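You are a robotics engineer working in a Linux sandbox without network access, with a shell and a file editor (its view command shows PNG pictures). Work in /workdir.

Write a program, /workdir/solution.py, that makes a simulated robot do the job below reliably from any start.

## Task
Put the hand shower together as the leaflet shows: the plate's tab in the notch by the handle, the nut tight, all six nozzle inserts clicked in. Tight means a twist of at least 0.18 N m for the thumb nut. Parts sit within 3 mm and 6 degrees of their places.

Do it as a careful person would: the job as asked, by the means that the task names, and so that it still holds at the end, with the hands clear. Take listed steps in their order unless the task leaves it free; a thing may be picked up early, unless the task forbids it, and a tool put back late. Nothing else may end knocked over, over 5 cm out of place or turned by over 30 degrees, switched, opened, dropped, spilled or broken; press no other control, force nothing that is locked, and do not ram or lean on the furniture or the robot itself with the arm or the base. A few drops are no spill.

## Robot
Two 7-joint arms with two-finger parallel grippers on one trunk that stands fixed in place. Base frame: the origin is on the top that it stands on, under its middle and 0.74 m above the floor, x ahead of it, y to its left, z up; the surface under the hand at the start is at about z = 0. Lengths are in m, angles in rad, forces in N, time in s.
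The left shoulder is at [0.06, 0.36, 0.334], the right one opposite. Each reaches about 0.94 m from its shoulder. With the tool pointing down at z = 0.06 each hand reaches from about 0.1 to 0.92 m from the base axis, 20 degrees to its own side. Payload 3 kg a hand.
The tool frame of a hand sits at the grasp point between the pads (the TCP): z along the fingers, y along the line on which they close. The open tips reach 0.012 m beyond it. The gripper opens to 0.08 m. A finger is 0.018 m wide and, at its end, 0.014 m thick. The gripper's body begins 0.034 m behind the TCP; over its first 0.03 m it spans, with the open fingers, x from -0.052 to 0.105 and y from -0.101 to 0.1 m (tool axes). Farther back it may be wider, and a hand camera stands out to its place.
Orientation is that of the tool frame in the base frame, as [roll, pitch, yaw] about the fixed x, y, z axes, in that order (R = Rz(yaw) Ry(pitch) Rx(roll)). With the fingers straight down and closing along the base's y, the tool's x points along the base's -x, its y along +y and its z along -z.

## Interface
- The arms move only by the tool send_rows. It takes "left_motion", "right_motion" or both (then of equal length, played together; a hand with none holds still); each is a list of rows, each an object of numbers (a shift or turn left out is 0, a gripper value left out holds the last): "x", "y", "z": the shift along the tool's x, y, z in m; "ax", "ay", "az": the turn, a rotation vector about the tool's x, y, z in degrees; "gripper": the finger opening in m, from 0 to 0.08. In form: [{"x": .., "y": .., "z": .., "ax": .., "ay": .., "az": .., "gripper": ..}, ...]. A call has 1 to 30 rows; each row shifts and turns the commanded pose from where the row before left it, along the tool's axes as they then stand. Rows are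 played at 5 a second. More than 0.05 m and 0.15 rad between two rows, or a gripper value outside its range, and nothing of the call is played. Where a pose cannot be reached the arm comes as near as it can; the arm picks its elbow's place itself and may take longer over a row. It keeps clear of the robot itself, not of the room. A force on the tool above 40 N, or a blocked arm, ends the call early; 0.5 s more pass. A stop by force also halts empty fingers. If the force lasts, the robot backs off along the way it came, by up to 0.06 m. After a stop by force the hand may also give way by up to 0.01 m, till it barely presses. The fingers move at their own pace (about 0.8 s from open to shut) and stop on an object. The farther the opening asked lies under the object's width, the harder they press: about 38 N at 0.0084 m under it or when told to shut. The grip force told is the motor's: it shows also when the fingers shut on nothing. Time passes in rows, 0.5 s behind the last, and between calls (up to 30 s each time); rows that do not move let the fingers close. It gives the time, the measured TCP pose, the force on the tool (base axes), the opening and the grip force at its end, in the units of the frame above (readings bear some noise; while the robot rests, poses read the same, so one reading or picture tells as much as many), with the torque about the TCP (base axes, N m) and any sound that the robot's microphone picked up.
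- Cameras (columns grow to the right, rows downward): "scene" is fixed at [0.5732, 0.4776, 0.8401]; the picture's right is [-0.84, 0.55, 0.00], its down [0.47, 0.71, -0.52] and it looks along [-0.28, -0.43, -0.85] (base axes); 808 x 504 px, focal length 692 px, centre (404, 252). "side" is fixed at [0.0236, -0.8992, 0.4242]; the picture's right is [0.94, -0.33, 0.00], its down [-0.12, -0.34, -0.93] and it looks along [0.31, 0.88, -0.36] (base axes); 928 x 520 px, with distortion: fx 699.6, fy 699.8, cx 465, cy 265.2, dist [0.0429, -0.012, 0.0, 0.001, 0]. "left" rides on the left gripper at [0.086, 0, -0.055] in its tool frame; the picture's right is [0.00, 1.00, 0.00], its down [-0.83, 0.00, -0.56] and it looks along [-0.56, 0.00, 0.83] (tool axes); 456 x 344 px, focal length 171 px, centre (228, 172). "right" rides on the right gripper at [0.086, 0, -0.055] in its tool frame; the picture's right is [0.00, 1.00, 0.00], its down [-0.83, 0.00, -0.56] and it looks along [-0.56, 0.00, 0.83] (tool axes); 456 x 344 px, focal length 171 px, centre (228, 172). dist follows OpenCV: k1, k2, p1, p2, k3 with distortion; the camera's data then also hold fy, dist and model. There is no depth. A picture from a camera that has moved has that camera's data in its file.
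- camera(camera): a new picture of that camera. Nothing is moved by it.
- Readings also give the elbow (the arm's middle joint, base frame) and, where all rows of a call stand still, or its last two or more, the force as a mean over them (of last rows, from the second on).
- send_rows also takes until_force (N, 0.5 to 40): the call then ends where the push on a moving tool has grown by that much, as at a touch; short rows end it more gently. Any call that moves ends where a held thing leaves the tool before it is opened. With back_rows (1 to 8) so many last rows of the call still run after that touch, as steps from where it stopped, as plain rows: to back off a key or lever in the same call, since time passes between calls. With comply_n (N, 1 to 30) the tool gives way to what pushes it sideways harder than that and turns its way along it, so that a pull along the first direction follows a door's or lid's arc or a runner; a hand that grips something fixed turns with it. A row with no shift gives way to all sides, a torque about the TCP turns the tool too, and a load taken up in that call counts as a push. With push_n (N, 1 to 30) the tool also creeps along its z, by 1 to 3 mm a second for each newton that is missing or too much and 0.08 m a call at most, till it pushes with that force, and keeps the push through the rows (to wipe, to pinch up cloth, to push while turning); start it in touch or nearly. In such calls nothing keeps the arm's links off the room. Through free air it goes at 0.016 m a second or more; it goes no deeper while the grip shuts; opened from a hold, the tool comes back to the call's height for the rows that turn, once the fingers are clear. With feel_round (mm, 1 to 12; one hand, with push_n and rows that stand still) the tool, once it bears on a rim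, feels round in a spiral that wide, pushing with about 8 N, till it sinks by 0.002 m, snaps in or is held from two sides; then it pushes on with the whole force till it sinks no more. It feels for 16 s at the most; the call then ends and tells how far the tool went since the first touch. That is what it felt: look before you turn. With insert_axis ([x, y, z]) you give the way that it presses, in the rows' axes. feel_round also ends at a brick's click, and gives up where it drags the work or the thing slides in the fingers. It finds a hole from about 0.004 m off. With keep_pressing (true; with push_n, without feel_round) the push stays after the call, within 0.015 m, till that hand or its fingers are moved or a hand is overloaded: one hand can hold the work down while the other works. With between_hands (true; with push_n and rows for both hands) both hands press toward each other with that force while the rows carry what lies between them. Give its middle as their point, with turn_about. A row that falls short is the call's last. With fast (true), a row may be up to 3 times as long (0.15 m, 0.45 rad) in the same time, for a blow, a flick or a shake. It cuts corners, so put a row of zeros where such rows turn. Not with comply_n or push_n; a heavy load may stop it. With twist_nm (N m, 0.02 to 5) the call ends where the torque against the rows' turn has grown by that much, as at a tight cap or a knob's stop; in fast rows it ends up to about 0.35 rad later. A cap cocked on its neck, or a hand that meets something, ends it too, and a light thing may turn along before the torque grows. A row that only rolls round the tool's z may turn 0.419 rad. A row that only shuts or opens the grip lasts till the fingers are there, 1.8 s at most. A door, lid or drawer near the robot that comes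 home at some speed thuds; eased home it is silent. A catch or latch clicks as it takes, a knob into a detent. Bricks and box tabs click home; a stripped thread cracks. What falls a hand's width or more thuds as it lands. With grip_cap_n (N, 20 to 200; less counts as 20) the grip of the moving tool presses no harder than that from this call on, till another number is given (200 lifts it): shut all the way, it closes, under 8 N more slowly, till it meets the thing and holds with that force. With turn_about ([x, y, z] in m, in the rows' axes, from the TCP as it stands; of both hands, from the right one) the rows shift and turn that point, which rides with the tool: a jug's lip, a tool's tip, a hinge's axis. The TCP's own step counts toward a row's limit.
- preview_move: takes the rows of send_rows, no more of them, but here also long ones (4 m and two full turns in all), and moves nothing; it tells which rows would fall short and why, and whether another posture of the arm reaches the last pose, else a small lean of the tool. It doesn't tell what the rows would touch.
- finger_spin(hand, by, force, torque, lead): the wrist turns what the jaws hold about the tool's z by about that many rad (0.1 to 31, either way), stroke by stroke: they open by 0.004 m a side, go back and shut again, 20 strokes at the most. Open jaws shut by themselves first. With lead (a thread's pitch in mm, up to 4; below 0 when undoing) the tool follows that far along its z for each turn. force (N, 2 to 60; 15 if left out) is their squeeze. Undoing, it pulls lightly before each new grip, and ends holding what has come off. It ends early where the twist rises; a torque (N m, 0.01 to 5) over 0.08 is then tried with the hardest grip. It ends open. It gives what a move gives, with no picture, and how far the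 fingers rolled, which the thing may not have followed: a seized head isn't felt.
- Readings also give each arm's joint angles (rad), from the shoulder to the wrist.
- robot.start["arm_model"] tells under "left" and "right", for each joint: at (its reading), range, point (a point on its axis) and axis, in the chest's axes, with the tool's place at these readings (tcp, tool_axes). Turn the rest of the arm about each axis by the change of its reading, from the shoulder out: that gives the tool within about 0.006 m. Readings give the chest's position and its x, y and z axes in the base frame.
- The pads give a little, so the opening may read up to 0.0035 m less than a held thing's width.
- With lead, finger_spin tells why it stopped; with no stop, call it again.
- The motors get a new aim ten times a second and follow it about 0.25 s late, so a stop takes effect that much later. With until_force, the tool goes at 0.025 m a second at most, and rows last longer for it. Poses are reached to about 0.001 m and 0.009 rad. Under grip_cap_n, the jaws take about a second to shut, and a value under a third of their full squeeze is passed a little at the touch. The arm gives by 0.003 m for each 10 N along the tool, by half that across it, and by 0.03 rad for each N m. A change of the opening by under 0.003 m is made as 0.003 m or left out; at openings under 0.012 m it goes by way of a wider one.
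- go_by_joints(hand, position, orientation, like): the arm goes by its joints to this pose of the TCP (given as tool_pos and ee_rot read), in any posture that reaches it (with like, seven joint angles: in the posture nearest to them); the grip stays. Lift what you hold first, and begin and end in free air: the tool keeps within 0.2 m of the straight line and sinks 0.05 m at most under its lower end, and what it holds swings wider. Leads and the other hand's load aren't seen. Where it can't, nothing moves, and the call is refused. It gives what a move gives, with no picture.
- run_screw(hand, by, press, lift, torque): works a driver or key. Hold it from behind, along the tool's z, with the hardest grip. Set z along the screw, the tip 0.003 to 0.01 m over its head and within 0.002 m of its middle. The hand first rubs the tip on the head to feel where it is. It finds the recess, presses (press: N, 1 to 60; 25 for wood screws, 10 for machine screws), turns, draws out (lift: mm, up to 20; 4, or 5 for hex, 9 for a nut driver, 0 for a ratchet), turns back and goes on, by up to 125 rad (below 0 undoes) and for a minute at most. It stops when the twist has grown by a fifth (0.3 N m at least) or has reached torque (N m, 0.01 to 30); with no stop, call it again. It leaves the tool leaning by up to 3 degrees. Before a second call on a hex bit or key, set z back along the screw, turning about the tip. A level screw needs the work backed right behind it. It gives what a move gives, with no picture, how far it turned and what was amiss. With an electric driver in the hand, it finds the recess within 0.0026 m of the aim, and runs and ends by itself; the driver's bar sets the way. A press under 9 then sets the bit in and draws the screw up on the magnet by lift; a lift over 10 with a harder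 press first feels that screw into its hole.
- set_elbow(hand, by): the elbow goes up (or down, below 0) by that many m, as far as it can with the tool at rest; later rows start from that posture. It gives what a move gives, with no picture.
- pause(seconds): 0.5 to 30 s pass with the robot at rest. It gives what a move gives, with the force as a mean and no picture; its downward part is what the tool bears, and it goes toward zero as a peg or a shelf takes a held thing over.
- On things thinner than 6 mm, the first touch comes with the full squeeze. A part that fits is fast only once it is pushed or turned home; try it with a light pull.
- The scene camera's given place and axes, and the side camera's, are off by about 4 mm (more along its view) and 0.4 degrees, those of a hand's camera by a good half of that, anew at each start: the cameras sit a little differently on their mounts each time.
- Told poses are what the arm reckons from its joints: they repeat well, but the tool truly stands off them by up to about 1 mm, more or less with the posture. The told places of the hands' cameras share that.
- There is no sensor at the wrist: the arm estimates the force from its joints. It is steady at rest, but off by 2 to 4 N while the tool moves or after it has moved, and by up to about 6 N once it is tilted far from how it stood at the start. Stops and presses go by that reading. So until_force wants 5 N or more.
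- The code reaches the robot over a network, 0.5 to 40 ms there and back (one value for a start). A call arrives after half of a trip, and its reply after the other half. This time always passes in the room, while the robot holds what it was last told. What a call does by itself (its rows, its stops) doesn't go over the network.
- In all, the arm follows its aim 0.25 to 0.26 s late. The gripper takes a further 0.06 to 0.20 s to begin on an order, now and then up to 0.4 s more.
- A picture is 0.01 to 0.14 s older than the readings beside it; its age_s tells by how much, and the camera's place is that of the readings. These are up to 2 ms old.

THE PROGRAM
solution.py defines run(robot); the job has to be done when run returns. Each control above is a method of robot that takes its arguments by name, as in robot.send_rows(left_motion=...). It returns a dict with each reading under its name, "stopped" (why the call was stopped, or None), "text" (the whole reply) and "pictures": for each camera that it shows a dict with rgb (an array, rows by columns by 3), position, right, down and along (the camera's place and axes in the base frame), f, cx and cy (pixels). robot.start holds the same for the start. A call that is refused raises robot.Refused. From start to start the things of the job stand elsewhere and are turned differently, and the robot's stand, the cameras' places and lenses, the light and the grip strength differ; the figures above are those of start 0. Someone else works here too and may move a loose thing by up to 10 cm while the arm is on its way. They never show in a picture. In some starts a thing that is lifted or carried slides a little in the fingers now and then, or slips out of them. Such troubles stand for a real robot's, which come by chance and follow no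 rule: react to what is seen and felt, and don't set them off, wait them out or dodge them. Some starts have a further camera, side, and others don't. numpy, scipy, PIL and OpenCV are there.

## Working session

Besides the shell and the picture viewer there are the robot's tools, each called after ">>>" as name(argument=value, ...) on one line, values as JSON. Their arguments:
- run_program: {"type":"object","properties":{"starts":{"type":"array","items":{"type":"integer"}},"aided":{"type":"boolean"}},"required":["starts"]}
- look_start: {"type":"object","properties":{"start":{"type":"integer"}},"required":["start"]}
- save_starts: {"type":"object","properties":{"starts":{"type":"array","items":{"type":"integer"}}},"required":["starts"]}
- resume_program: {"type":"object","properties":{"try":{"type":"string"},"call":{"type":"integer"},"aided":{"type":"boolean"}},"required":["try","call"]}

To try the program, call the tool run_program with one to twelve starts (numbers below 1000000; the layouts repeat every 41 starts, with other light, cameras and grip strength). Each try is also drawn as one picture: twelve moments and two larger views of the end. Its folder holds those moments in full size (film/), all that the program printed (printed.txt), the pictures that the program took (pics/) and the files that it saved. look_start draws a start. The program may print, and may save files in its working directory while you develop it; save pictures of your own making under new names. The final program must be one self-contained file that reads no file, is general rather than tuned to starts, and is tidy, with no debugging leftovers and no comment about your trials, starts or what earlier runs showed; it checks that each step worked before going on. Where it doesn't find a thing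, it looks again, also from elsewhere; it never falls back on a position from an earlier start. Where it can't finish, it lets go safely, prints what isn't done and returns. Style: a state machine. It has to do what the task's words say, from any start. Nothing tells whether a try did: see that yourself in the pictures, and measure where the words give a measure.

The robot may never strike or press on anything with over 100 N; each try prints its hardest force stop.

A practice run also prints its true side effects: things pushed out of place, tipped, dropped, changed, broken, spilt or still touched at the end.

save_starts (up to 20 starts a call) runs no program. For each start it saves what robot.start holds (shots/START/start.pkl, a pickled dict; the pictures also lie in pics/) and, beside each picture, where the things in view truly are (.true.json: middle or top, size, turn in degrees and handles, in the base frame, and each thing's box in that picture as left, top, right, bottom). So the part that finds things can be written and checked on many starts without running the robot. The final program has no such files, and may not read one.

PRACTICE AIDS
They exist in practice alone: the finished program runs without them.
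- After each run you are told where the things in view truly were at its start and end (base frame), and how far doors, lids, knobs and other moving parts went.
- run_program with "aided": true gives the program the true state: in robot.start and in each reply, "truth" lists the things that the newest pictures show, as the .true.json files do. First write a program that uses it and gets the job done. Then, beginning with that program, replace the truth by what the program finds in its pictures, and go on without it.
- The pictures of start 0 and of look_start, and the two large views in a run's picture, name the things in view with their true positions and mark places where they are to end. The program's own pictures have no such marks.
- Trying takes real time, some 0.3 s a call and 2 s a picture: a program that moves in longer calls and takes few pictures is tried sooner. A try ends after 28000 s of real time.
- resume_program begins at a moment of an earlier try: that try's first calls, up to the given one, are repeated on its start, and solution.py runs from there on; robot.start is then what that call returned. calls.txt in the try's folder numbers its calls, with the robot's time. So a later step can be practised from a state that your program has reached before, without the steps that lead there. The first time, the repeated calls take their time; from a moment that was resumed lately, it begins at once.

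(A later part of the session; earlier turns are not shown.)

```bash
cd /workdir; wc -l src/*.py; cat src/a_motion.py
```

```text
  320 src/a_motion.py
   29 src/b_stub.py
  321 src/b_vision.py
  155 src/c_arm.py
  676 src/d_job.py
   57 src/t_drop.py
   55 src/t_ins.py
    1 src/t_plan.py
   23 src/t_state.py
   42 src/t_stress.py
   16 src/t_tamper.py
  125 src/z_dev.py
 1820 total
"""Put the hand shower together with two arms and their hand cameras.

The left hand stacks the flow disc, rotor, face plate and spray ring on the body's stud and slides
the body to where both arms reach it. The right hand hands the thumb nut over and holds the handle
while the left screws the nut down, then clicks the six inserts in. Lengths are in m, angles in rad.
"""
import re
from collections import namedtuple
from contextlib import suppress
from dataclasses import dataclass
from itertools import product

import cv2
import numpy as np
from scipy.ndimage import gaussian_filter, map_coordinates
from scipy.optimize import least_squares
from scipy.spatial.transform import Rotation

UP = np.array([0.0, 0.0, 1.0])


class Setback(Exception):
    """A step did not work; the state machine decides what to try next."""


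class OutOfReach(Setback):
    """No clear posture of the arm does the move."""


# ------------------------------------------------------------------------------------ geometry

def turn(axis, angle):
    """Rotation matrices about the x (0), y (1) or z (2) axis, for one angle or an array of them."""
    angle = np.asarray(angle, float)
    i, j = (axis + 1) % 3, (axis + 2) % 3
    matrix = np.zeros(angle.shape + (3, 3))
    matrix[..., axis, axis] = 1
    matrix[..., i, i] = matrix[..., j, j] = np.cos(angle)
    matrix[..., j, i], matrix[..., i, j] = np.sin(angle), -np.sin(angle)
    return matrix


def ray(angle):
    """Level unit vectors at these angles from the x axis."""
    angle = np.asarray(angle, float)
    return np.stack([np.cos(angle), np.sin(angle), np.zeros_like(angle)], -1)


def bearing(vector):
    return np.arctan2(vector[1], vector[0])


def wrap(angle):
    return (angle + np.pi) % (2 * np.pi) - np.pi


def at_height(point, z):
    return np.array([point[0], point[1], z])


def apart(a, b):
    """Level distance between two points."""
    return np.hypot(a[0] - b[0], a[1] - b[1])


def pointing_down(heading, lean=0.0):
    """Tool axes with the camera on the side of heading; a positive lean lifts the camera."""
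    return turn(2, heading) @ np.diag([1.0, -1.0, -1.0]) @ turn(1, lean)


def heading_and_lean(axes):
    return bearing(axes[:, 0]), np.arcsin(axes[2, 0])


def raised(pose, height):
    return pose[0] + height * UP, pose[1]


def backed(pose, distance):
    return pose[0] - distance * pose[1][:, 2], pose[1]


def between(a, b, share):
    """The pose that lies this share of the way from pose a to pose b."""
    swing = Rotation.from_matrix(a[1].T @ b[1]).as_rotvec()
    return a[0] + share * (b[0] - a[0]), a[1] @ Rotation.from_rotvec(share * swing).as_matrix()


def gap(a, b):
    """Distance and angle between two poses."""
    return np.linalg.norm(b[0] - a[0]), Rotation.from_matrix(a[1].T @ b[1]).magnitude()


class Box(namedtuple('Box', 'centre half axes', defaults=[np.eye(3)])):
    def distance(self, points):
        out = np.abs((points - self.centre) @ self.axes) - self.half
        return np.linalg.norm(np.maximum(out, 0), axis=-1) + np.minimum(out.max(-1), 0)


class Post(namedtuple('Post', 'centre radius foot top bore', defaults=[-1])):
    """An upright cylinder, hollow if it has a bore."""

    def distance(self, points):
        out = np.hypot(points[..., 0] - self.centre[0], points[..., 1] - self.centre[1])
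        side = np.maximum(out - self.radius, self.bore - out)
        ends = np.maximum(self.foot - points[..., 2], points[..., 2] - self.top)
        return np.hypot(np.maximum(side, 0), np.maximum(ends, 0)) + np.minimum(np.maximum(side, ends), 0)


# Walls, the shelf over the table, and the robot's mast with its foot and clamp.
FIXTURES = [
    Box((1.22, 0, 0), (0.5, 2, 2)), Box((0, 1.1, 0), (2, 0.5, 2)), Box((0, -1.4, 0), (2, 0.5, 2)),
    Box((0.95, 0, 1.14), (0.5, 2, 0.5)),
    Post((0, 0), 0.052, 0, 0.055), Post((0, 0), 0.035, 0, 0.13),
    Box((0, 0, 0.097), (0.083, 0.023, 0.011)),
    Box((-0.08, 0, 0.37), (0.02, 0.02, 0.28), turn(1, -0.32)),
]


# ---------------------------------------------------------------------------------- kinematics

JOINT_AXES = (2, 1, 2, 1, 2, 1, 2)
LINKS = np.array([[0, 0, 0], [0, 0, 0], [0.0825, 0, 0.316], [-0.0825, 0, 0.384], [0, 0, 0],
                  [-0.088, 0, 0], [0, 0, 0.207]])
JOINT_SIGNS = {'right': np.ones(7), 'left': np.array([-1.0, 1, -1, 1, -1, 1, -1])}
# Balls that cover an arm: link, place from the link's far end, radius.
BALLS = (
    [(1, (0, y, 0), 0.062) for y in (-0.07, 0.07)] + [(1, (0, 0, z), 0.062) for z in (0.1, 0.19)]
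    + [(2, (-0.06, 0, -0.05), 0.06)] + [(2, (0, y, 0), 0.06) for y in (-0.05, 0.05)]
    + [(3, (0, 0, z), 0.058) for z in (-0.29, -0.21)]
    + [(4, (0, y, z), r) for y in (-0.055, 0.055) for z, r in ((-0.11, 0.045), (0, 0.055))]
    + [(5, (0, 0, z), 0.049) for z in (-0.01, 0.04)]
    + [(6, (0, 0, -0.125), 0.046), (6, (-0.056, 0, -0.122), 0.03)]
    + [(6, (0, y, -0.066), 0.032) for y in (-0.07, -0.035, 0, 0.035, 0.07)]
    + [(6, (0, y, -0.095), 0.032) for y in (-0.07, 0.07)]
    + [(6, (0.05, 0, -0.08), 0.016), (6, (0.088, 0, -0.058), 0.019)])


def chain(shoulder, q):
    """Far ends and axes of the seven links, for postures q of shape (n, 7)."""
    end, axes, links = shoulder, np.eye(3), []
    for joint, (axis, link) in enumerate(zip(JOINT_AXES, LINKS)):
        axes = axes @ turn(axis, q[:, joint])
        end = end + axes @ link
        links.append((end, axes))
    return links


def postures(shoulder, limits, point, axes):
    """The postures that put the tool at this pose, found along a sweep of the last joint."""
    q7 = np.tile(np.arange(*limits[6], 0.02), 4)
    wrist_branch = np.repeat([1, 1, -1, -1], len(q7) // 4)
    shoulder_branch = np.repeat([1, -1, 1, -1], len(q7) // 4)
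    link6 = axes @ turn(2, -q7)
    span = point - axes @ LINKS[6] - link6 @ LINKS[5] - shoulder
    upper, fore = np.linalg.norm(LINKS[2:4], axis=1)
    with np.errstate(invalid='ignore'):
        q4 = np.arccos(((span ** 2).sum(1) - upper ** 2 - fore ** 2) / (2 * upper * fore))
        q4 += np.arcsin(LINKS[2, 0] / upper) - np.arcsin(LINKS[3, 0] / fore)
        span4 = turn(1, -q4) @ LINKS[2] + LINKS[3]
        span6 = np.einsum('nji,nj->ni', link6, span)
        q6 = np.arctan2(-span6[:, 0], span6[:, 2])
        q6 += wrist_branch * np.arccos(span4[:, 2] / np.hypot(span6[:, 0], span6[:, 2]))
        q6 = wrap(q6 - 1.5) + 1.5
        span5 = np.einsum('nij,nj->ni', turn(1, q6), span6) * np.sign(span4[:, :1])
        q5 = -np.arctan2(span5[:, 1], span5[:, 0])
        link3 = link6 @ turn(1, -q6) @ turn(2, -q5) @ turn(1, -q4)
        q2 = shoulder_branch * np.arccos(np.clip(link3[:, 2, 2], -1, 1))
        link3 = link3 * shoulder_branch[:, None, None]
        q = np.stack([np.arctan2(link3[:, 1, 2], link3[:, 0, 2]), q2,
                      np.arctan2(link3[:, 2, 1], -link3[:, 2, 0]), q4, q5, q6, q7], 1)
    return q[((q > limits[:, 0]) & (q < limits[:, 1])).all(1)]


def follow(shoulder, q, points, axes):
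    """Postures near q that put the tool at the given poses, and by how much they miss them."""
    for _ in range(4):
        links = chain(shoulder, q)
        tool, tool_axes = links[-1]
        error = np.hstack([points - tool, 0.5 * np.cross(tool_axes, axes, axis=1).sum(2)])
        jacobian = np.empty((len(q), 6, 7))
        for joint, axis in enumerate(JOINT_AXES):
            direction = links[joint][1][:, :, axis]
            jacobian[:, :3, joint] = np.cross(direction, tool - links[max(joint - 1, 0)][0])
            jacobian[:, 3:, joint] = direction
        pull = np.linalg.solve(jacobian @ jacobian.transpose(0, 2, 1) + 1e-4 * np.eye(6), error[..., None])
        q = q + (jacobian.transpose(0, 2, 1) @ pull)[..., 0]
    return q, np.linalg.norm(error, axis=1)


class Planner:
    """Chooses postures for one arm, and joint paths between them that keep clear of the room."""

    TRAVEL_FLOOR = 0.06     # between places the arm stays above all that lies on the table
    TRAVEL_GAP = 0.02
    OWN_GAP = 0.034         # the robot keeps its wrist this far from its shoulder

    def __init__(self, hand, model):
        self.shoulder = np.array(model['point'][1]) + 0.334 * UP
        self.limits = np.sort(np.array(model['range']) * JOINT_SIGNS[hand][:, None], axis=1)
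        self.limits[1, 0] = -1.15           # leaning farther back, the arm folds onto itself
        self.limits[6] += (0.2, -0.2)       # at the last joint's stop the elbow would swing out
        self.base = [Post(self.shoulder, 0.09, 0, 0.06), Post(self.shoulder, 0.114, 0.055, 0.1),
                     Post(self.shoulder, 0.058, 0, 0.38)]
        self.obstacles = []
        self.other_arm = np.empty((0, 3)), np.empty(0)
        self.opening = 0.08
        self.load_radius = 0.0
        self.random = np.random.default_rng(0)

    def tool_pose(self, q):
        point, axes = chain(self.shoulder, q[None])[-1]
        return point[0], axes[0]

    def balls(self, q, with_load=True):
        """Centres (n, balls, 3) and radii of the balls round the arm, its fingers and its load."""
        half = self.opening / 2
        balls = BALLS + [(6, (0, side * (half + out), z), radius) for side in (-1, 1)
                         for out, z, radius in ((0, 0.005, 0.005), (0.007, 0, 0.01), (0.016, -0.022, 0.012))]
        if with_load and self.load_radius > 0.02:
            balls += [(6, (self.load_radius - 0.01) * ray(a), 0.01) for a in np.arange(8) * np.pi / 4]
        links = chain(self.shoulder, q)
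        centres = np.stack([links[k][0] + links[k][1] @ np.array(place) for k, place, _ in balls], 1)
        return centres, np.array([radius for _, _, radius in balls])

    def clearance(self, q, with_load=True):
        """For each posture, the least gap to an obstacle and the height of its lowest point."""
        centres, radii = self.balls(q, with_load)
        gaps = np.min([obstacle.distance(centres) for obstacle in self.obstacles], axis=0)
        outer = [k for k, ball in enumerate(BALLS) if ball[0] >= 4][0]
        own = [post.distance(centres[:, outer:]) for post in self.base]
        own += [np.linalg.norm(centres[:, outer:] - centres[:, [k]], axis=2) - radii[k] - self.OWN_GAP for k in range(3)]
        gaps[:, outer:] = np.min([gaps[:, outer:], *own], axis=0)
        for centre, radius in zip(*self.other_arm):
            gaps = np.minimum(gaps, np.linalg.norm(centres - centre, axis=2) - radius - 0.018)
        return (gaps - radii).min(1), (centres[..., 2] - radii).min(1)

    def slack(self, q):
        """How far each joint is from its nearer stop."""
        return np.minimum(q - self.limits[:, 0], self.limits[:, 1] - q)

    def strain(self, q):
        return (0.04 / np.maximum(self.slack(q), 0.005)).sum(1) + 0.3 * q[:, 2] ** 2

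    def rank(self, routes, q_now):
        """{route number: (cost, first posture)} for the routes that the arm can follow.

        A route is a list of tool poses, joined by straight moves; all have equally many.
        """
        numbers, entries = [], []
        for number, route in enumerate(routes):
            q = postures(self.shoulder, self.limits, *route[0])
            q = q[(np.abs(q[:, 0]) < 2.4) & (np.abs(q[:, 2]) < 2.0)]
            for family in (q[np.abs(q[:, 4]) < 1.5], q[np.abs(q[:, 4]) >= 1.5]):
                cost = self.strain(family) + 0.3 * np.abs(family - q_now).max(1, initial=0)
                best = family[np.argsort(cost)[[k * k for k in range(16) if k * k < len(cost)]]]
                numbers += [number] * len(best)
                entries += list(best)
        if not entries:
            return {}
        numbers, entries = np.array(numbers), np.array(entries)
        q, strain = entries, self.strain(entries)
        room, height = self.clearance(q)
        good = height > self.TRAVEL_FLOOR
        for leg in range(1, len(routes[0])):
            for share in (1 / 3, 2 / 3, 1):
                poses = [between(route[leg - 1], route[leg], share) for route in routes]
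                q, miss = follow(self.shoulder, q, *(np.array(part)[numbers] for part in zip(*poses)))
                gaps, height = self.clearance(q, with_load=False)
                good &= (miss < 0.002) & (height > 0.001) & (self.slack(q).min(1) > 0.04)
                room, strain = np.minimum(room, gaps), np.maximum(strain, self.strain(q))
        good &= room > 0.001
        cost = strain + 0.3 * np.abs(entries - q_now).max(1) + 2 * np.maximum(1 - room / 0.035, 0) ** 2
        ranked = {}
        for k in np.argsort(cost):
            if good[k]:
                ranked.setdefault(numbers[k], (cost[k], entries[k]))
        return ranked

    def path(self, start, goal):
        """Postures from start to goal with clear straight joint moves between them."""
        ends = np.array([start, goal])
        end_room, end_height = self.clearance(ends)

        def clear(a, b):
            q = np.linspace(a, b, 2 + int(np.abs(b - a).max() / 0.04))
            away = 0.03 * np.abs(q[:, None] - ends).max(2) - 0.004
            room, height = self.clearance(q)
            return ((room > np.minimum((end_room + away).min(1), self.TRAVEL_GAP))
                    & (height > np.minimum((end_height + away).min(1), self.TRAVEL_FLOOR))
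                    & (chain(self.shoulder, q)[-1][1][:, 2, 2] < -0.5)).all()

        if clear(start, goal):
            return [start, goal]
        trees = [[[start]], [[goal]]]
        for attempt in range(1500):
            grown, other = trees[attempt % 2], trees[1 - attempt % 2]
            aim = start + self.random.uniform(-0.2, 1.2) * (goal - start) + self.random.normal(0, 0.45, 7)
            aim = np.clip(aim, self.limits[:, 0] + 0.06, self.limits[:, 1] - 0.06)
            branch = min(grown, key=lambda b: np.abs(b[-1] - aim).sum())
            tip = branch[-1] + (aim - branch[-1]) * min(1, 0.5 / np.abs(aim - branch[-1]).max())
            if clear(branch[-1], tip):
                grown.append(branch + [tip])
                nearest = min(other, key=lambda b: np.abs(b[-1] - tip).sum())
                if clear(tip, nearest[-1]):
                    way = branch + [tip] + nearest[::-1]
                    return self.shorten(way[::-1] if attempt % 2 else way, clear)
        raise OutOfReach('no clear path')

    def shorten(self, way, clear):
        """Leave out the corners of a path, or pull them in, as far as it stays clear."""
        for share in (1, 0.5, 1, 0.5, 0.25, 1, 0.25):
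            k = 1
            while k < len(way) - 1:
                corner = way[k] + share * ((way[k - 1] + way[k + 1]) / 2 - way[k])
                if clear(way[k - 1], corner) and clear(corner, way[k + 1]):
                    way[k:k + 1] = [] if share == 1 else [corner]
                    k -= share == 1
                k += 1
        return way
```

```bash
cd /workdir; cat src/b_vision.py | sed -n 1,520p
```

```text
# --------------------------------------------------------------------------------------- parts

Place = namedtuple('Place', 'point yaw')    # the middle of a thing's foot, and where it points
# How a dropped part lies: its middle, the height of its lowest point, its tilt and which way that goes.
Lie = namedtuple('Lie', 'score middle floor tilt yaw')
# Points of a thing, or of its surroundings, that all have one look.
Mark = namedtuple('Mark', 'look points')
# A round outline with more of a colour inside than outside. Its radius and height are given for
# the side away from the camera, and for the side toward it if they differ there.
Edge = namedtuple('Edge', 'colour far near centre', defaults=[None, np.zeros(3)])
# Marks are the same all round, and the first lies on the thing itself; pointers tell its yaw.
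Shape = namedtuple('Shape', 'marks edges pointers', defaults=[()])

LIGHT, PLAIN, BLUE = np.array([[0.7, 0.7, 0.7], [3.7, -7.4, 3.7], [-1.4, 0, 1.4]])


@dataclass(eq=False)
class Part:
    name: str
    radius: float
    height: float
    width: float    # between the fingers
    hold: float     # height of the grasp point over the part's foot
    entry: float    # height of the foot where the part first meets the head
    seat: float     # height of the foot once the part is fitted
    look: str
    rims: np.ndarray    # points on its outline, from where the fingers take it if it has been dropped
    shape: Shape
    fitted: list = None     # its marks once it is fitted, where the shape's first won't do


def circle(radius, z, centre=0.0, count=24):
    return centre + radius * ray(np.arange(count) * 2 * np.pi / count) + z * UP


def rims(*circles):
    return np.concatenate([circle(radius, z, count=16) for radius, z in circles])


def plate_shape(top, empty_holes, *pointers):
    """The face plate with its top at this height, and inserts in all but the empty holes."""
    holes = HOLE_CIRCLE * ray(HOLE_ANGLES)
    edges = [Edge(-LIGHT, (0.006, top), centre=hole) if number in empty_holes
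             else Edge(-LIGHT, (0.01, top + 0.009), (0.01, top), hole) for number, hole in enumerate(holes)]
    return Shape([Mark('white', circle(0.052, top)), Mark('table', circle(0.064, top - 0.003))],
                 [Edge(LIGHT, (0.0558, top), (0.0558, top - 0.002)), *edges],
                 [Mark('spot', circle(0.002, top, holes[:, None], 4).reshape(-1, 3)),
                  Mark('white', HOLE_CIRCLE * ray(HOLE_ANGLES + np.pi / 6) + top * UP),
                  Mark('dark', circle(0.002, top, 0.058 * ray(0), 6)), *pointers])


HOLE_ANGLES = np.radians([30, 90, 150, 210, 270, 330])
HOLE_CIRCLE = 0.038
HANDLE_WIDTH = 0.026
HANDLE = Mark('not table', np.linspace((0.07, 0, 0.024), (0.12, 0, 0.024), 12))
BODY_SHAPE = Shape([Mark('not table', circle(0.051, 0.035)), Mark('table', circle(0.062, 0.035)),
                    Mark('warm', np.linspace((0, 0, 0.035), (0, 0, 0.056), 4))],
                   [Edge(PLAIN, (0.0563, 0.034)), Edge(-LIGHT, (0.0043, 0.0125), centre=0.042 * ray(0))],
                   [HANDLE])
LEAFLET_MARKS = [Mark('not table', np.linspace((0.01, -0.2, 0.02), (0.01, 0.2, 0.02), 21)),
                 Mark('table', np.linspace((-0.012, -0.2, 0), (-0.012, 0.2, 0), 21))] + [
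    Mark(look, np.linspace((0.005, side * y, 0.01), (0.03, side * y, 0.057), 4))
    for side in (-1, 1) for look, y in (('not table', 0.198), ('table', 0.222))]

DISC = Part(
    'flow disc', 0.027, 0.009, 0.053, 0.0143, 0.057, 0.012, 'blue', rims((0.0265, 0.004), (0.0265, -0.004)),
    Shape([Mark('blue', circle(0.0245, 0.009)), Mark('blue', circle(0.012, 0.009)), Mark('table', circle(0.034, 0.005))],
          [Edge(BLUE + 0.5 * LIGHT, (0.027, 0.008))]))
ROTOR = Part(
    'rotor', 0.014, 0.012, 0.027, 0.0143, 0.057, 0.021, 'orange', rims((0.0134, 0.0055), (0.0134, -0.0055)),
    Shape([Mark('orange', circle(0.0105, 0.012)), Mark('table', circle(0.022, 0.006))],
          [Edge(-BLUE, (0.0138, 0.012), (0.0138, 0.001))]))
PLATE = Part(
    'face plate', 0.058, 0.019, 0.028, 0.0235, 0.057, 0.030, 'white', rims((0.055, -0.006), (0.05, -0.006), (0.03, -0.016)),
    plate_shape(0.01, range(6)), plate_shape(0.01, range(6)).pointers)
RING = Part(
    'spray ring', 0.0203, 0.008, 0.040, 0.0143, 0.057, 0.040, 'dark', rims((0.0195, 0.0035), (0.0195, -0.0035)),
    Shape([Mark('dark', circle(0.0175, 0.006)), Mark('table', circle(0.006, 0.004)), Mark('table', circle(0.028, 0.004))],
          [Edge(PLAIN, (0.0203, 0.008), (0.0203, 0)), Edge(-PLAIN, (0.0148, 0), (0.0148, 0.008))]))
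NUT = Part(
    'thumb nut', 0.017, 0.012, 0.033, 0.0143, 0.058, 0.049, 'thing', rims((0.015, 0.005), (0.016, -0.005)),
    Shape([Mark('grey', circle(0.003, 0.012)), Mark('grey', circle(0.012, 0.012)), Mark('table', circle(0.024, 0.008))],
          [Edge(LIGHT + 0.5 * PLAIN, (0.0151, 0.0115), (0.0166, 0.009))]),
    [Mark('not warm', circle(0.002, 0.008))])
INSERT = Part(
    'nozzle insert', 0.01, 0.017, 0.0185, 0.021, 0.042, 0.032, 'thing',
    rims((0.0096, 0.004), (0.0096, -0.004), (0.0056, -0.012)),
    Shape([Mark('grey', circle(0.003, 0.017)), Mark('grey', circle(0.007, 0.015)), Mark('warm', circle(0.017, 0.01))],
          [Edge(BLUE, (0.0098, 0.017), (0.0098, 0.009))]),
    [Mark('spot', circle(0.008, 0.016))])
INSERT_FOOT = 0.006     # as the inserts stand in their board


def blob(part):
    """A loose description of a part, however it lies on the table."""
    core = np.concatenate([circle(share * part.radius, 0.01) for share in ((0.85,) if part is RING else (0.3, 0.7))])
    return Shape([Mark(part.look, core), Mark(f'not {part.look}', circle(part.radius + 0.013, 0.008))], [])


def leaflet_box(foot):
    """The leaning leaflet and the space behind it; till it is found, all that it might take up."""
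    point, yaw = foot or Place(np.array([0.41, -0.12, 0]), 0.0)
    axes = turn(2, yaw) @ turn(1, 0.484)
    return Box(point + axes @ (0.1, 0, 0.15), (0.1, 0.21 if foot else 0.42, 0.152), axes)


# -------------------------------------------------------------------------------------- vision

CAMERA = np.array([0.086, 0, -0.055])       # in the tool frame
FINGER_ROW, PLATE_ROW = 208, 120            # the fingers, or a held plate, hide the picture from here down
GOOD_MATCH = 0.55


def ramp(values, none, full):
    return np.clip((values - none) / (full - none), 0, 1)


def grid(centre, reach, step):
    """Level points up to reach from the centre."""
    steps = np.arange(-reach, reach + step / 2, step)
    offsets = np.stack(np.meshgrid(steps, steps, [0]), -1).reshape(-1, 3)
    return centre + offsets[np.linalg.norm(offsets, axis=1) < reach + step / 2]


class View:
    """A hand camera's picture, with its colours taken relative to the table's."""

    def __init__(self, picture, mount, load=None):
        self.picture, self.mount = picture, mount
        self.last_row = PLATE_ROW if load is PLATE else FINGER_ROW
        rgb = picture['rgb'].astype(np.float32) + 6
        red, green, blue = np.log(cv2.GaussianBlur(rgb, (0, 0), 0.8)).transpose(2, 0, 1)
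        tints = np.stack([(red + green + blue) / 3, green - (red + blue) / 2, blue - red], -1)
        greenest = np.percentile(tints[:FINGER_ROW, :, 1], 90)
        table = np.median(tints[np.abs(tints[..., 1] - greenest) < 0.05], axis=0)
        light, greener, bluer = (tints - table).transpose(2, 0, 1)
        neutral = table - (0, 0.135, 0.07)
        self.rgb = rgb / np.exp(neutral @ [[1, 1, 1], [-1 / 3, 2 / 3, -1 / 3], [-1 / 2, 0, 1 / 2]])
        untinted = ramp(np.abs(bluer), 0.45, 0.25)
        plain = ramp(greener, -0.04, -0.09)
        darker = cv2.morphologyEx(light, cv2.MORPH_BLACKHAT, np.ones((41, 41)))
        self.looks = {'table': (1 - plain) * untinted, 'spot': ramp(darker, 0.1, 0.25),
                      'blue': ramp(bluer, 0.2, 0.5), 'warm': ramp(bluer, -0.2, -0.4), 'orange': ramp(bluer, -0.5, -0.9),
                      'white': plain * untinted * ramp(light, 0.05, 0.3),
                      'grey': plain * untinted * ramp(light, -0.4, -0.2),
                      'dark': ramp(greener, -0.02, -0.07) * ramp(light, 0.35, 0.1), 'thing': plain * untinted}
        self.looks.update({f'not {name}': 1 - look for name, look in self.looks.items()})

    def project(self, points, mount=None):
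        """Pixel columns and rows of points in the base frame."""
        picture, mount = self.picture, self.mount if mount is None else mount
        told_axes = np.array([picture['right'], picture['down'], picture['along']]).T
        seen = ((points - picture['position']) @ told_axes - mount[:3]) @ Rotation.from_rotvec(mount[3:]).as_matrix()
        centre = np.array([picture['cx'], picture['cy']]) - 0.5
        return centre + picture['f'] * seen[..., :2] / np.maximum(seen[..., 2:], 1e-3)

    def shows(self, pixels):
        return ((pixels > 0) & (pixels < (self.rgb.shape[1] - 1, self.last_row))).all(-1)

    def share(self, look, pixels, unseen=0.4):
        """The share of these pixels that has this look."""
        shown = self.shows(pixels)
        columns, rows = np.moveaxis(np.where(shown[..., None], pixels + 0.5, 0).astype(int), -1, 0)
        return np.where(shown, self.looks[look][rows, columns], unseen).mean(-1)

    def match(self, marks, points, yaws=0.0, unseen=0.4):
        """How well each mark is met (0 to 1) by a thing at these points and yaws."""
        axes = turn(2, -np.asarray(yaws))
        return np.array([self.share(look, self.project(points[..., None, :] + spots @ axes), unseen) for look, spots in marks])

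    def fill(self, look, rims):
        """How well a thing with these rims fills a patch of this look (0 to 1), and leaves none of it over."""
        pixels, outward = self.project(rims), circle(1, 0, count=12)[:, :2]
        outermost = np.take_along_axis(pixels, (outward @ np.swapaxes(pixels, -1, -2)).argmax(-1)[..., None], -2)
        return 0.55 * self.share(look, pixels) + 0.45 * self.share(f'not {look}', outermost + 1.3 * outward)

    def find(self, shape, points, most=1, yaw=None):
        """(score, place) for the best matches among these points. A known yaw stands in for unseen pointers."""
        scores, found = self.match(shape.marks, points), []
        merit = scores.min(0) + scores.mean(0)
        swings, unseen = (np.arange(-180, 180), 0.4) if yaw is None else (np.arange(-25, 26), 0.9)
        for _ in range(most + 2):
            best = np.argmax(merit)
            if merit[best] < 2 * GOOD_MATCH:
                break
            merit[np.linalg.norm(points - points[best], axis=1) < 0.025] = 0
            place = self.refine([edge for edge in shape.edges if not edge.centre.any()], Place(points[best], yaw or 0.0))
            if place and shape.pointers:
                yaws = (yaw or 0.0) + np.radians(swings)
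                pointing = gaussian_filter(self.match(shape.pointers, place.point, yaws, unseen).mean(0), 2)
                place = self.refine(shape.edges, Place(place.point, yaws[np.argmax(pointing - 1e-4 * np.abs(swings))]))
            if place:
                score = min([*self.match(shape.marks, *place), *self.match(shape.pointers, *place, unseen)])
                found.append((score, place))
        return sorted([match for match in found if match[0] > GOOD_MATCH], key=lambda match: -match[0])[:most]

    def outline(self, edges, place, window):
        """Trace edges to a fraction of a pixel, up to window pixels from where place puts them.

        Gives their points in the thing's frame, the pixels at which they show, and the normals there.
        """
        point, axes = place.point, turn(2, place.yaw)
        steps = np.arange(-window - 2, window + 2.01, 0.1)
        traces = []
        for colour, far, near, centre in edges:
            outward = circle(1, 0, count=int(np.clip(far[0] * 3000, 16, 96)))
            facing = outward @ ((self.picture['position'] - point) @ axes - centre) > far[0]
            radius, z = np.where(facing[:, None], near or far, far).T[:, :, None]
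            rim = centre + radius * outward + z * UP
            pixels = self.project(point + rim @ axes.T)
            along = self.project(point + (rim + 1e-4 * np.cross(UP, outward)) @ axes.T) - pixels
            normals = along[:, ::-1] * (-1, 1) / np.linalg.norm(along, axis=1, keepdims=True)
            lines = pixels[:, None] + steps[:, None] * normals[:, None]
            profiles = map_coordinates(self.rgb @ colour, lines.T[::-1], order=1, mode='nearest').T
            fall = -10 * gaussian_filter(profiles, (0.7, 7), order=(0, 1), mode=('wrap', 'nearest'))[:, 20:-20]
            best = fall.argmax(1)
            sharp = (fall.max(1) > 0.06) & (best > 0) & (best < fall.shape[1] - 1) & self.shows(pixels)
            traces.append((rim[sharp], (pixels + steps[20 + best, None] * normals)[sharp], normals[sharp]))
        return [np.concatenate(part) for part in zip(*traces)]

    def misses(self, outline, place, mount=None):
        """By how many pixels a thing at this place misses a traced outline."""
        rim, pixels, normals = outline
        return ((self.project(place.point + rim @ turn(2, -place.yaw), mount) - pixels) * normals).sum(1)

    def refine(self, edges, place):
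        """The place that fits these edges best, or None where too little of them shows."""
        scale = self.picture['f'] / np.linalg.norm(place.point - self.picture['position'])
        for window in (max(3, 0.008 * scale), 3, 2.5) if edges else ():
            outline, start = self.outline(edges, place, window), place
            if len(outline[0]) < 12:
                return None
            change = least_squares(lambda x: np.append(self.misses(outline, nudged(start, x)), 0.1 * x),
                                   np.zeros(3), loss='soft_l1', f_scale=0.15 * window).x
            place = nudged(start, change)
        return place


def nudged(place, change):
    """A place shifted by so many mm along x and y, and turned by so many degrees."""
    return Place(place.point + (change[0] / 1000, change[1] / 1000, 0), place.yaw + np.radians(change[2]))


def sight(view, shape, guess, reach):
    """The place of a thing that is up to reach from where it is thought to be, or None."""
    found = view.find(shape, grid(guess.point, reach, 0.002), yaw=guess.yaw)
    return found[0][1] if found else None


def scan(views, shape, foot=0.0, most=1, keep_off=()):
    """The places of such things anywhere in these views, the clearest first."""
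    found = []
    for view in views:
        points = grid(at_height(view.picture['position'], foot), 0.33, 0.003)
        for obstacle in keep_off:
            points = points[obstacle.distance(points) > 0.006]
        found += view.find(shape, points, most)
    places = []
    for _, place in sorted(found, key=lambda match: -match[0]):
        if all(apart(place.point, other.point) > 0.025 for other in places):
            places.append(place)
    return places[:most]


def how_it_lies(views, part, look, near, reach, solids):
    """How a dropped part lies up to reach from a point, such that it fills its outline in all views
    and rests on the table or the solids. Many guesses are drawn, and new ones ever closer round the best.
    """
    random = np.random.default_rng(0)
    rests = np.radians([0, 60, 90, 180] if part is INSERT else [0, 90])     # other outlines don't tell top from bottom
    steepest = rests[-1]
    guesses = random.uniform((-reach, -reach, 0, 0, -np.pi), (reach, reach, 0.065, steepest, np.pi), (30000, 5))
    for spread in np.geomspace(1, 0.03, 20):
        middles, tilts, yaws = at_height(near, 0) + guesses[:, :3], np.clip(guesses[:, 3], 0, steepest), guesses[:, 4]
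        rims = middles[:, None] + part.rims @ (turn(1, -tilts) @ turn(2, -yaws))
        gaps = np.min([rims[..., 2], *(solid.distance(rims) for solid in solids)], axis=(0, 2))
        scores = np.mean([view.fill(look, rims) for view in views], axis=0)
        scores -= 30 * np.maximum(np.abs(gaps - 0.0003) - 0.0007, 0)
        scores -= np.minimum(0.2 * np.abs(tilts[:, None] - rests).min(1), 0.035)
        order = np.argsort(-scores)
        kinds = np.round(4 * tilts[order] / steepest)
        guesses = np.repeat(guesses[np.concatenate([order[kinds == kind][:40] for kind in range(5)])], 15, axis=0)
        guesses += spread * random.normal(0, (0.005, 0.005, 0.005, 0.4, 0.4), guesses.shape)
    return Lie(*(values[order[0]] for values in (scores, middles, rims[..., 2].min(1), tilts, yaws)))


def find_board(inserts):
    """The board in which these inserts stand in two rows."""
    centre, (along, across), angle = cv2.minAreaRect(np.float32([place.point[:2] for place in inserts]))
    return Box(at_height(centre, 0), (0.082, 0.046, 0.014), turn(2, np.radians(angle + 90 * (along < across))))


def find_leaflet(views):
    """The middle of the leaflet's foot, which faces the robot from the far side of the table."""
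    x, y, yaws = np.mgrid[0.38:0.62:0.008, -0.45:0.25:0.012, -0.3:0.31:0.05].reshape(3, -1)
    points = np.stack([x, y, 0 * x], 1)
    scores = sum(view.match(LEAFLET_MARKS, points, yaws) - 0.4 for view in views)
    best = np.argmax(scores[:2].sum(0) + 0.3 * scores[2:].sum(0))
    return Place(points[best], yaws[best]) if scores[:2, best].min() > 0.4 else None


def fit_mount(views, shape, places):
    """How the camera sits off its told place, from views of one thing; and that thing's place."""
    usual, start = np.array([0.0023, 0.0023, 0.005, 0.0044, 0.0044, 0.0044]), places[0]
    guess = np.append(views[-1].mount / usual, np.zeros(3))

    def misses(x):
        return np.concatenate([0.5 * x[:6]] + [view.misses(outline, nudged(start, x[6:]), usual * x[:6])
                                               for view, outline in zip(views, outlines)])

    for window in (4, 2, 1.5):
        outlines = [view.outline(shape.edges, place, window) for view, place in zip(views, places)]
        guess = least_squares(misses, guess, loss='soft_l1', f_scale=0.3).x
        places = [nudged(start, guess[6:])] * len(views)
        for view in views:
            view.mount = usual * guess[:6]
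    if np.median(np.abs(misses(guess))) > 0.5:
        raise Setback('the views do not agree')
    return usual * guess[:6], places[0]
```

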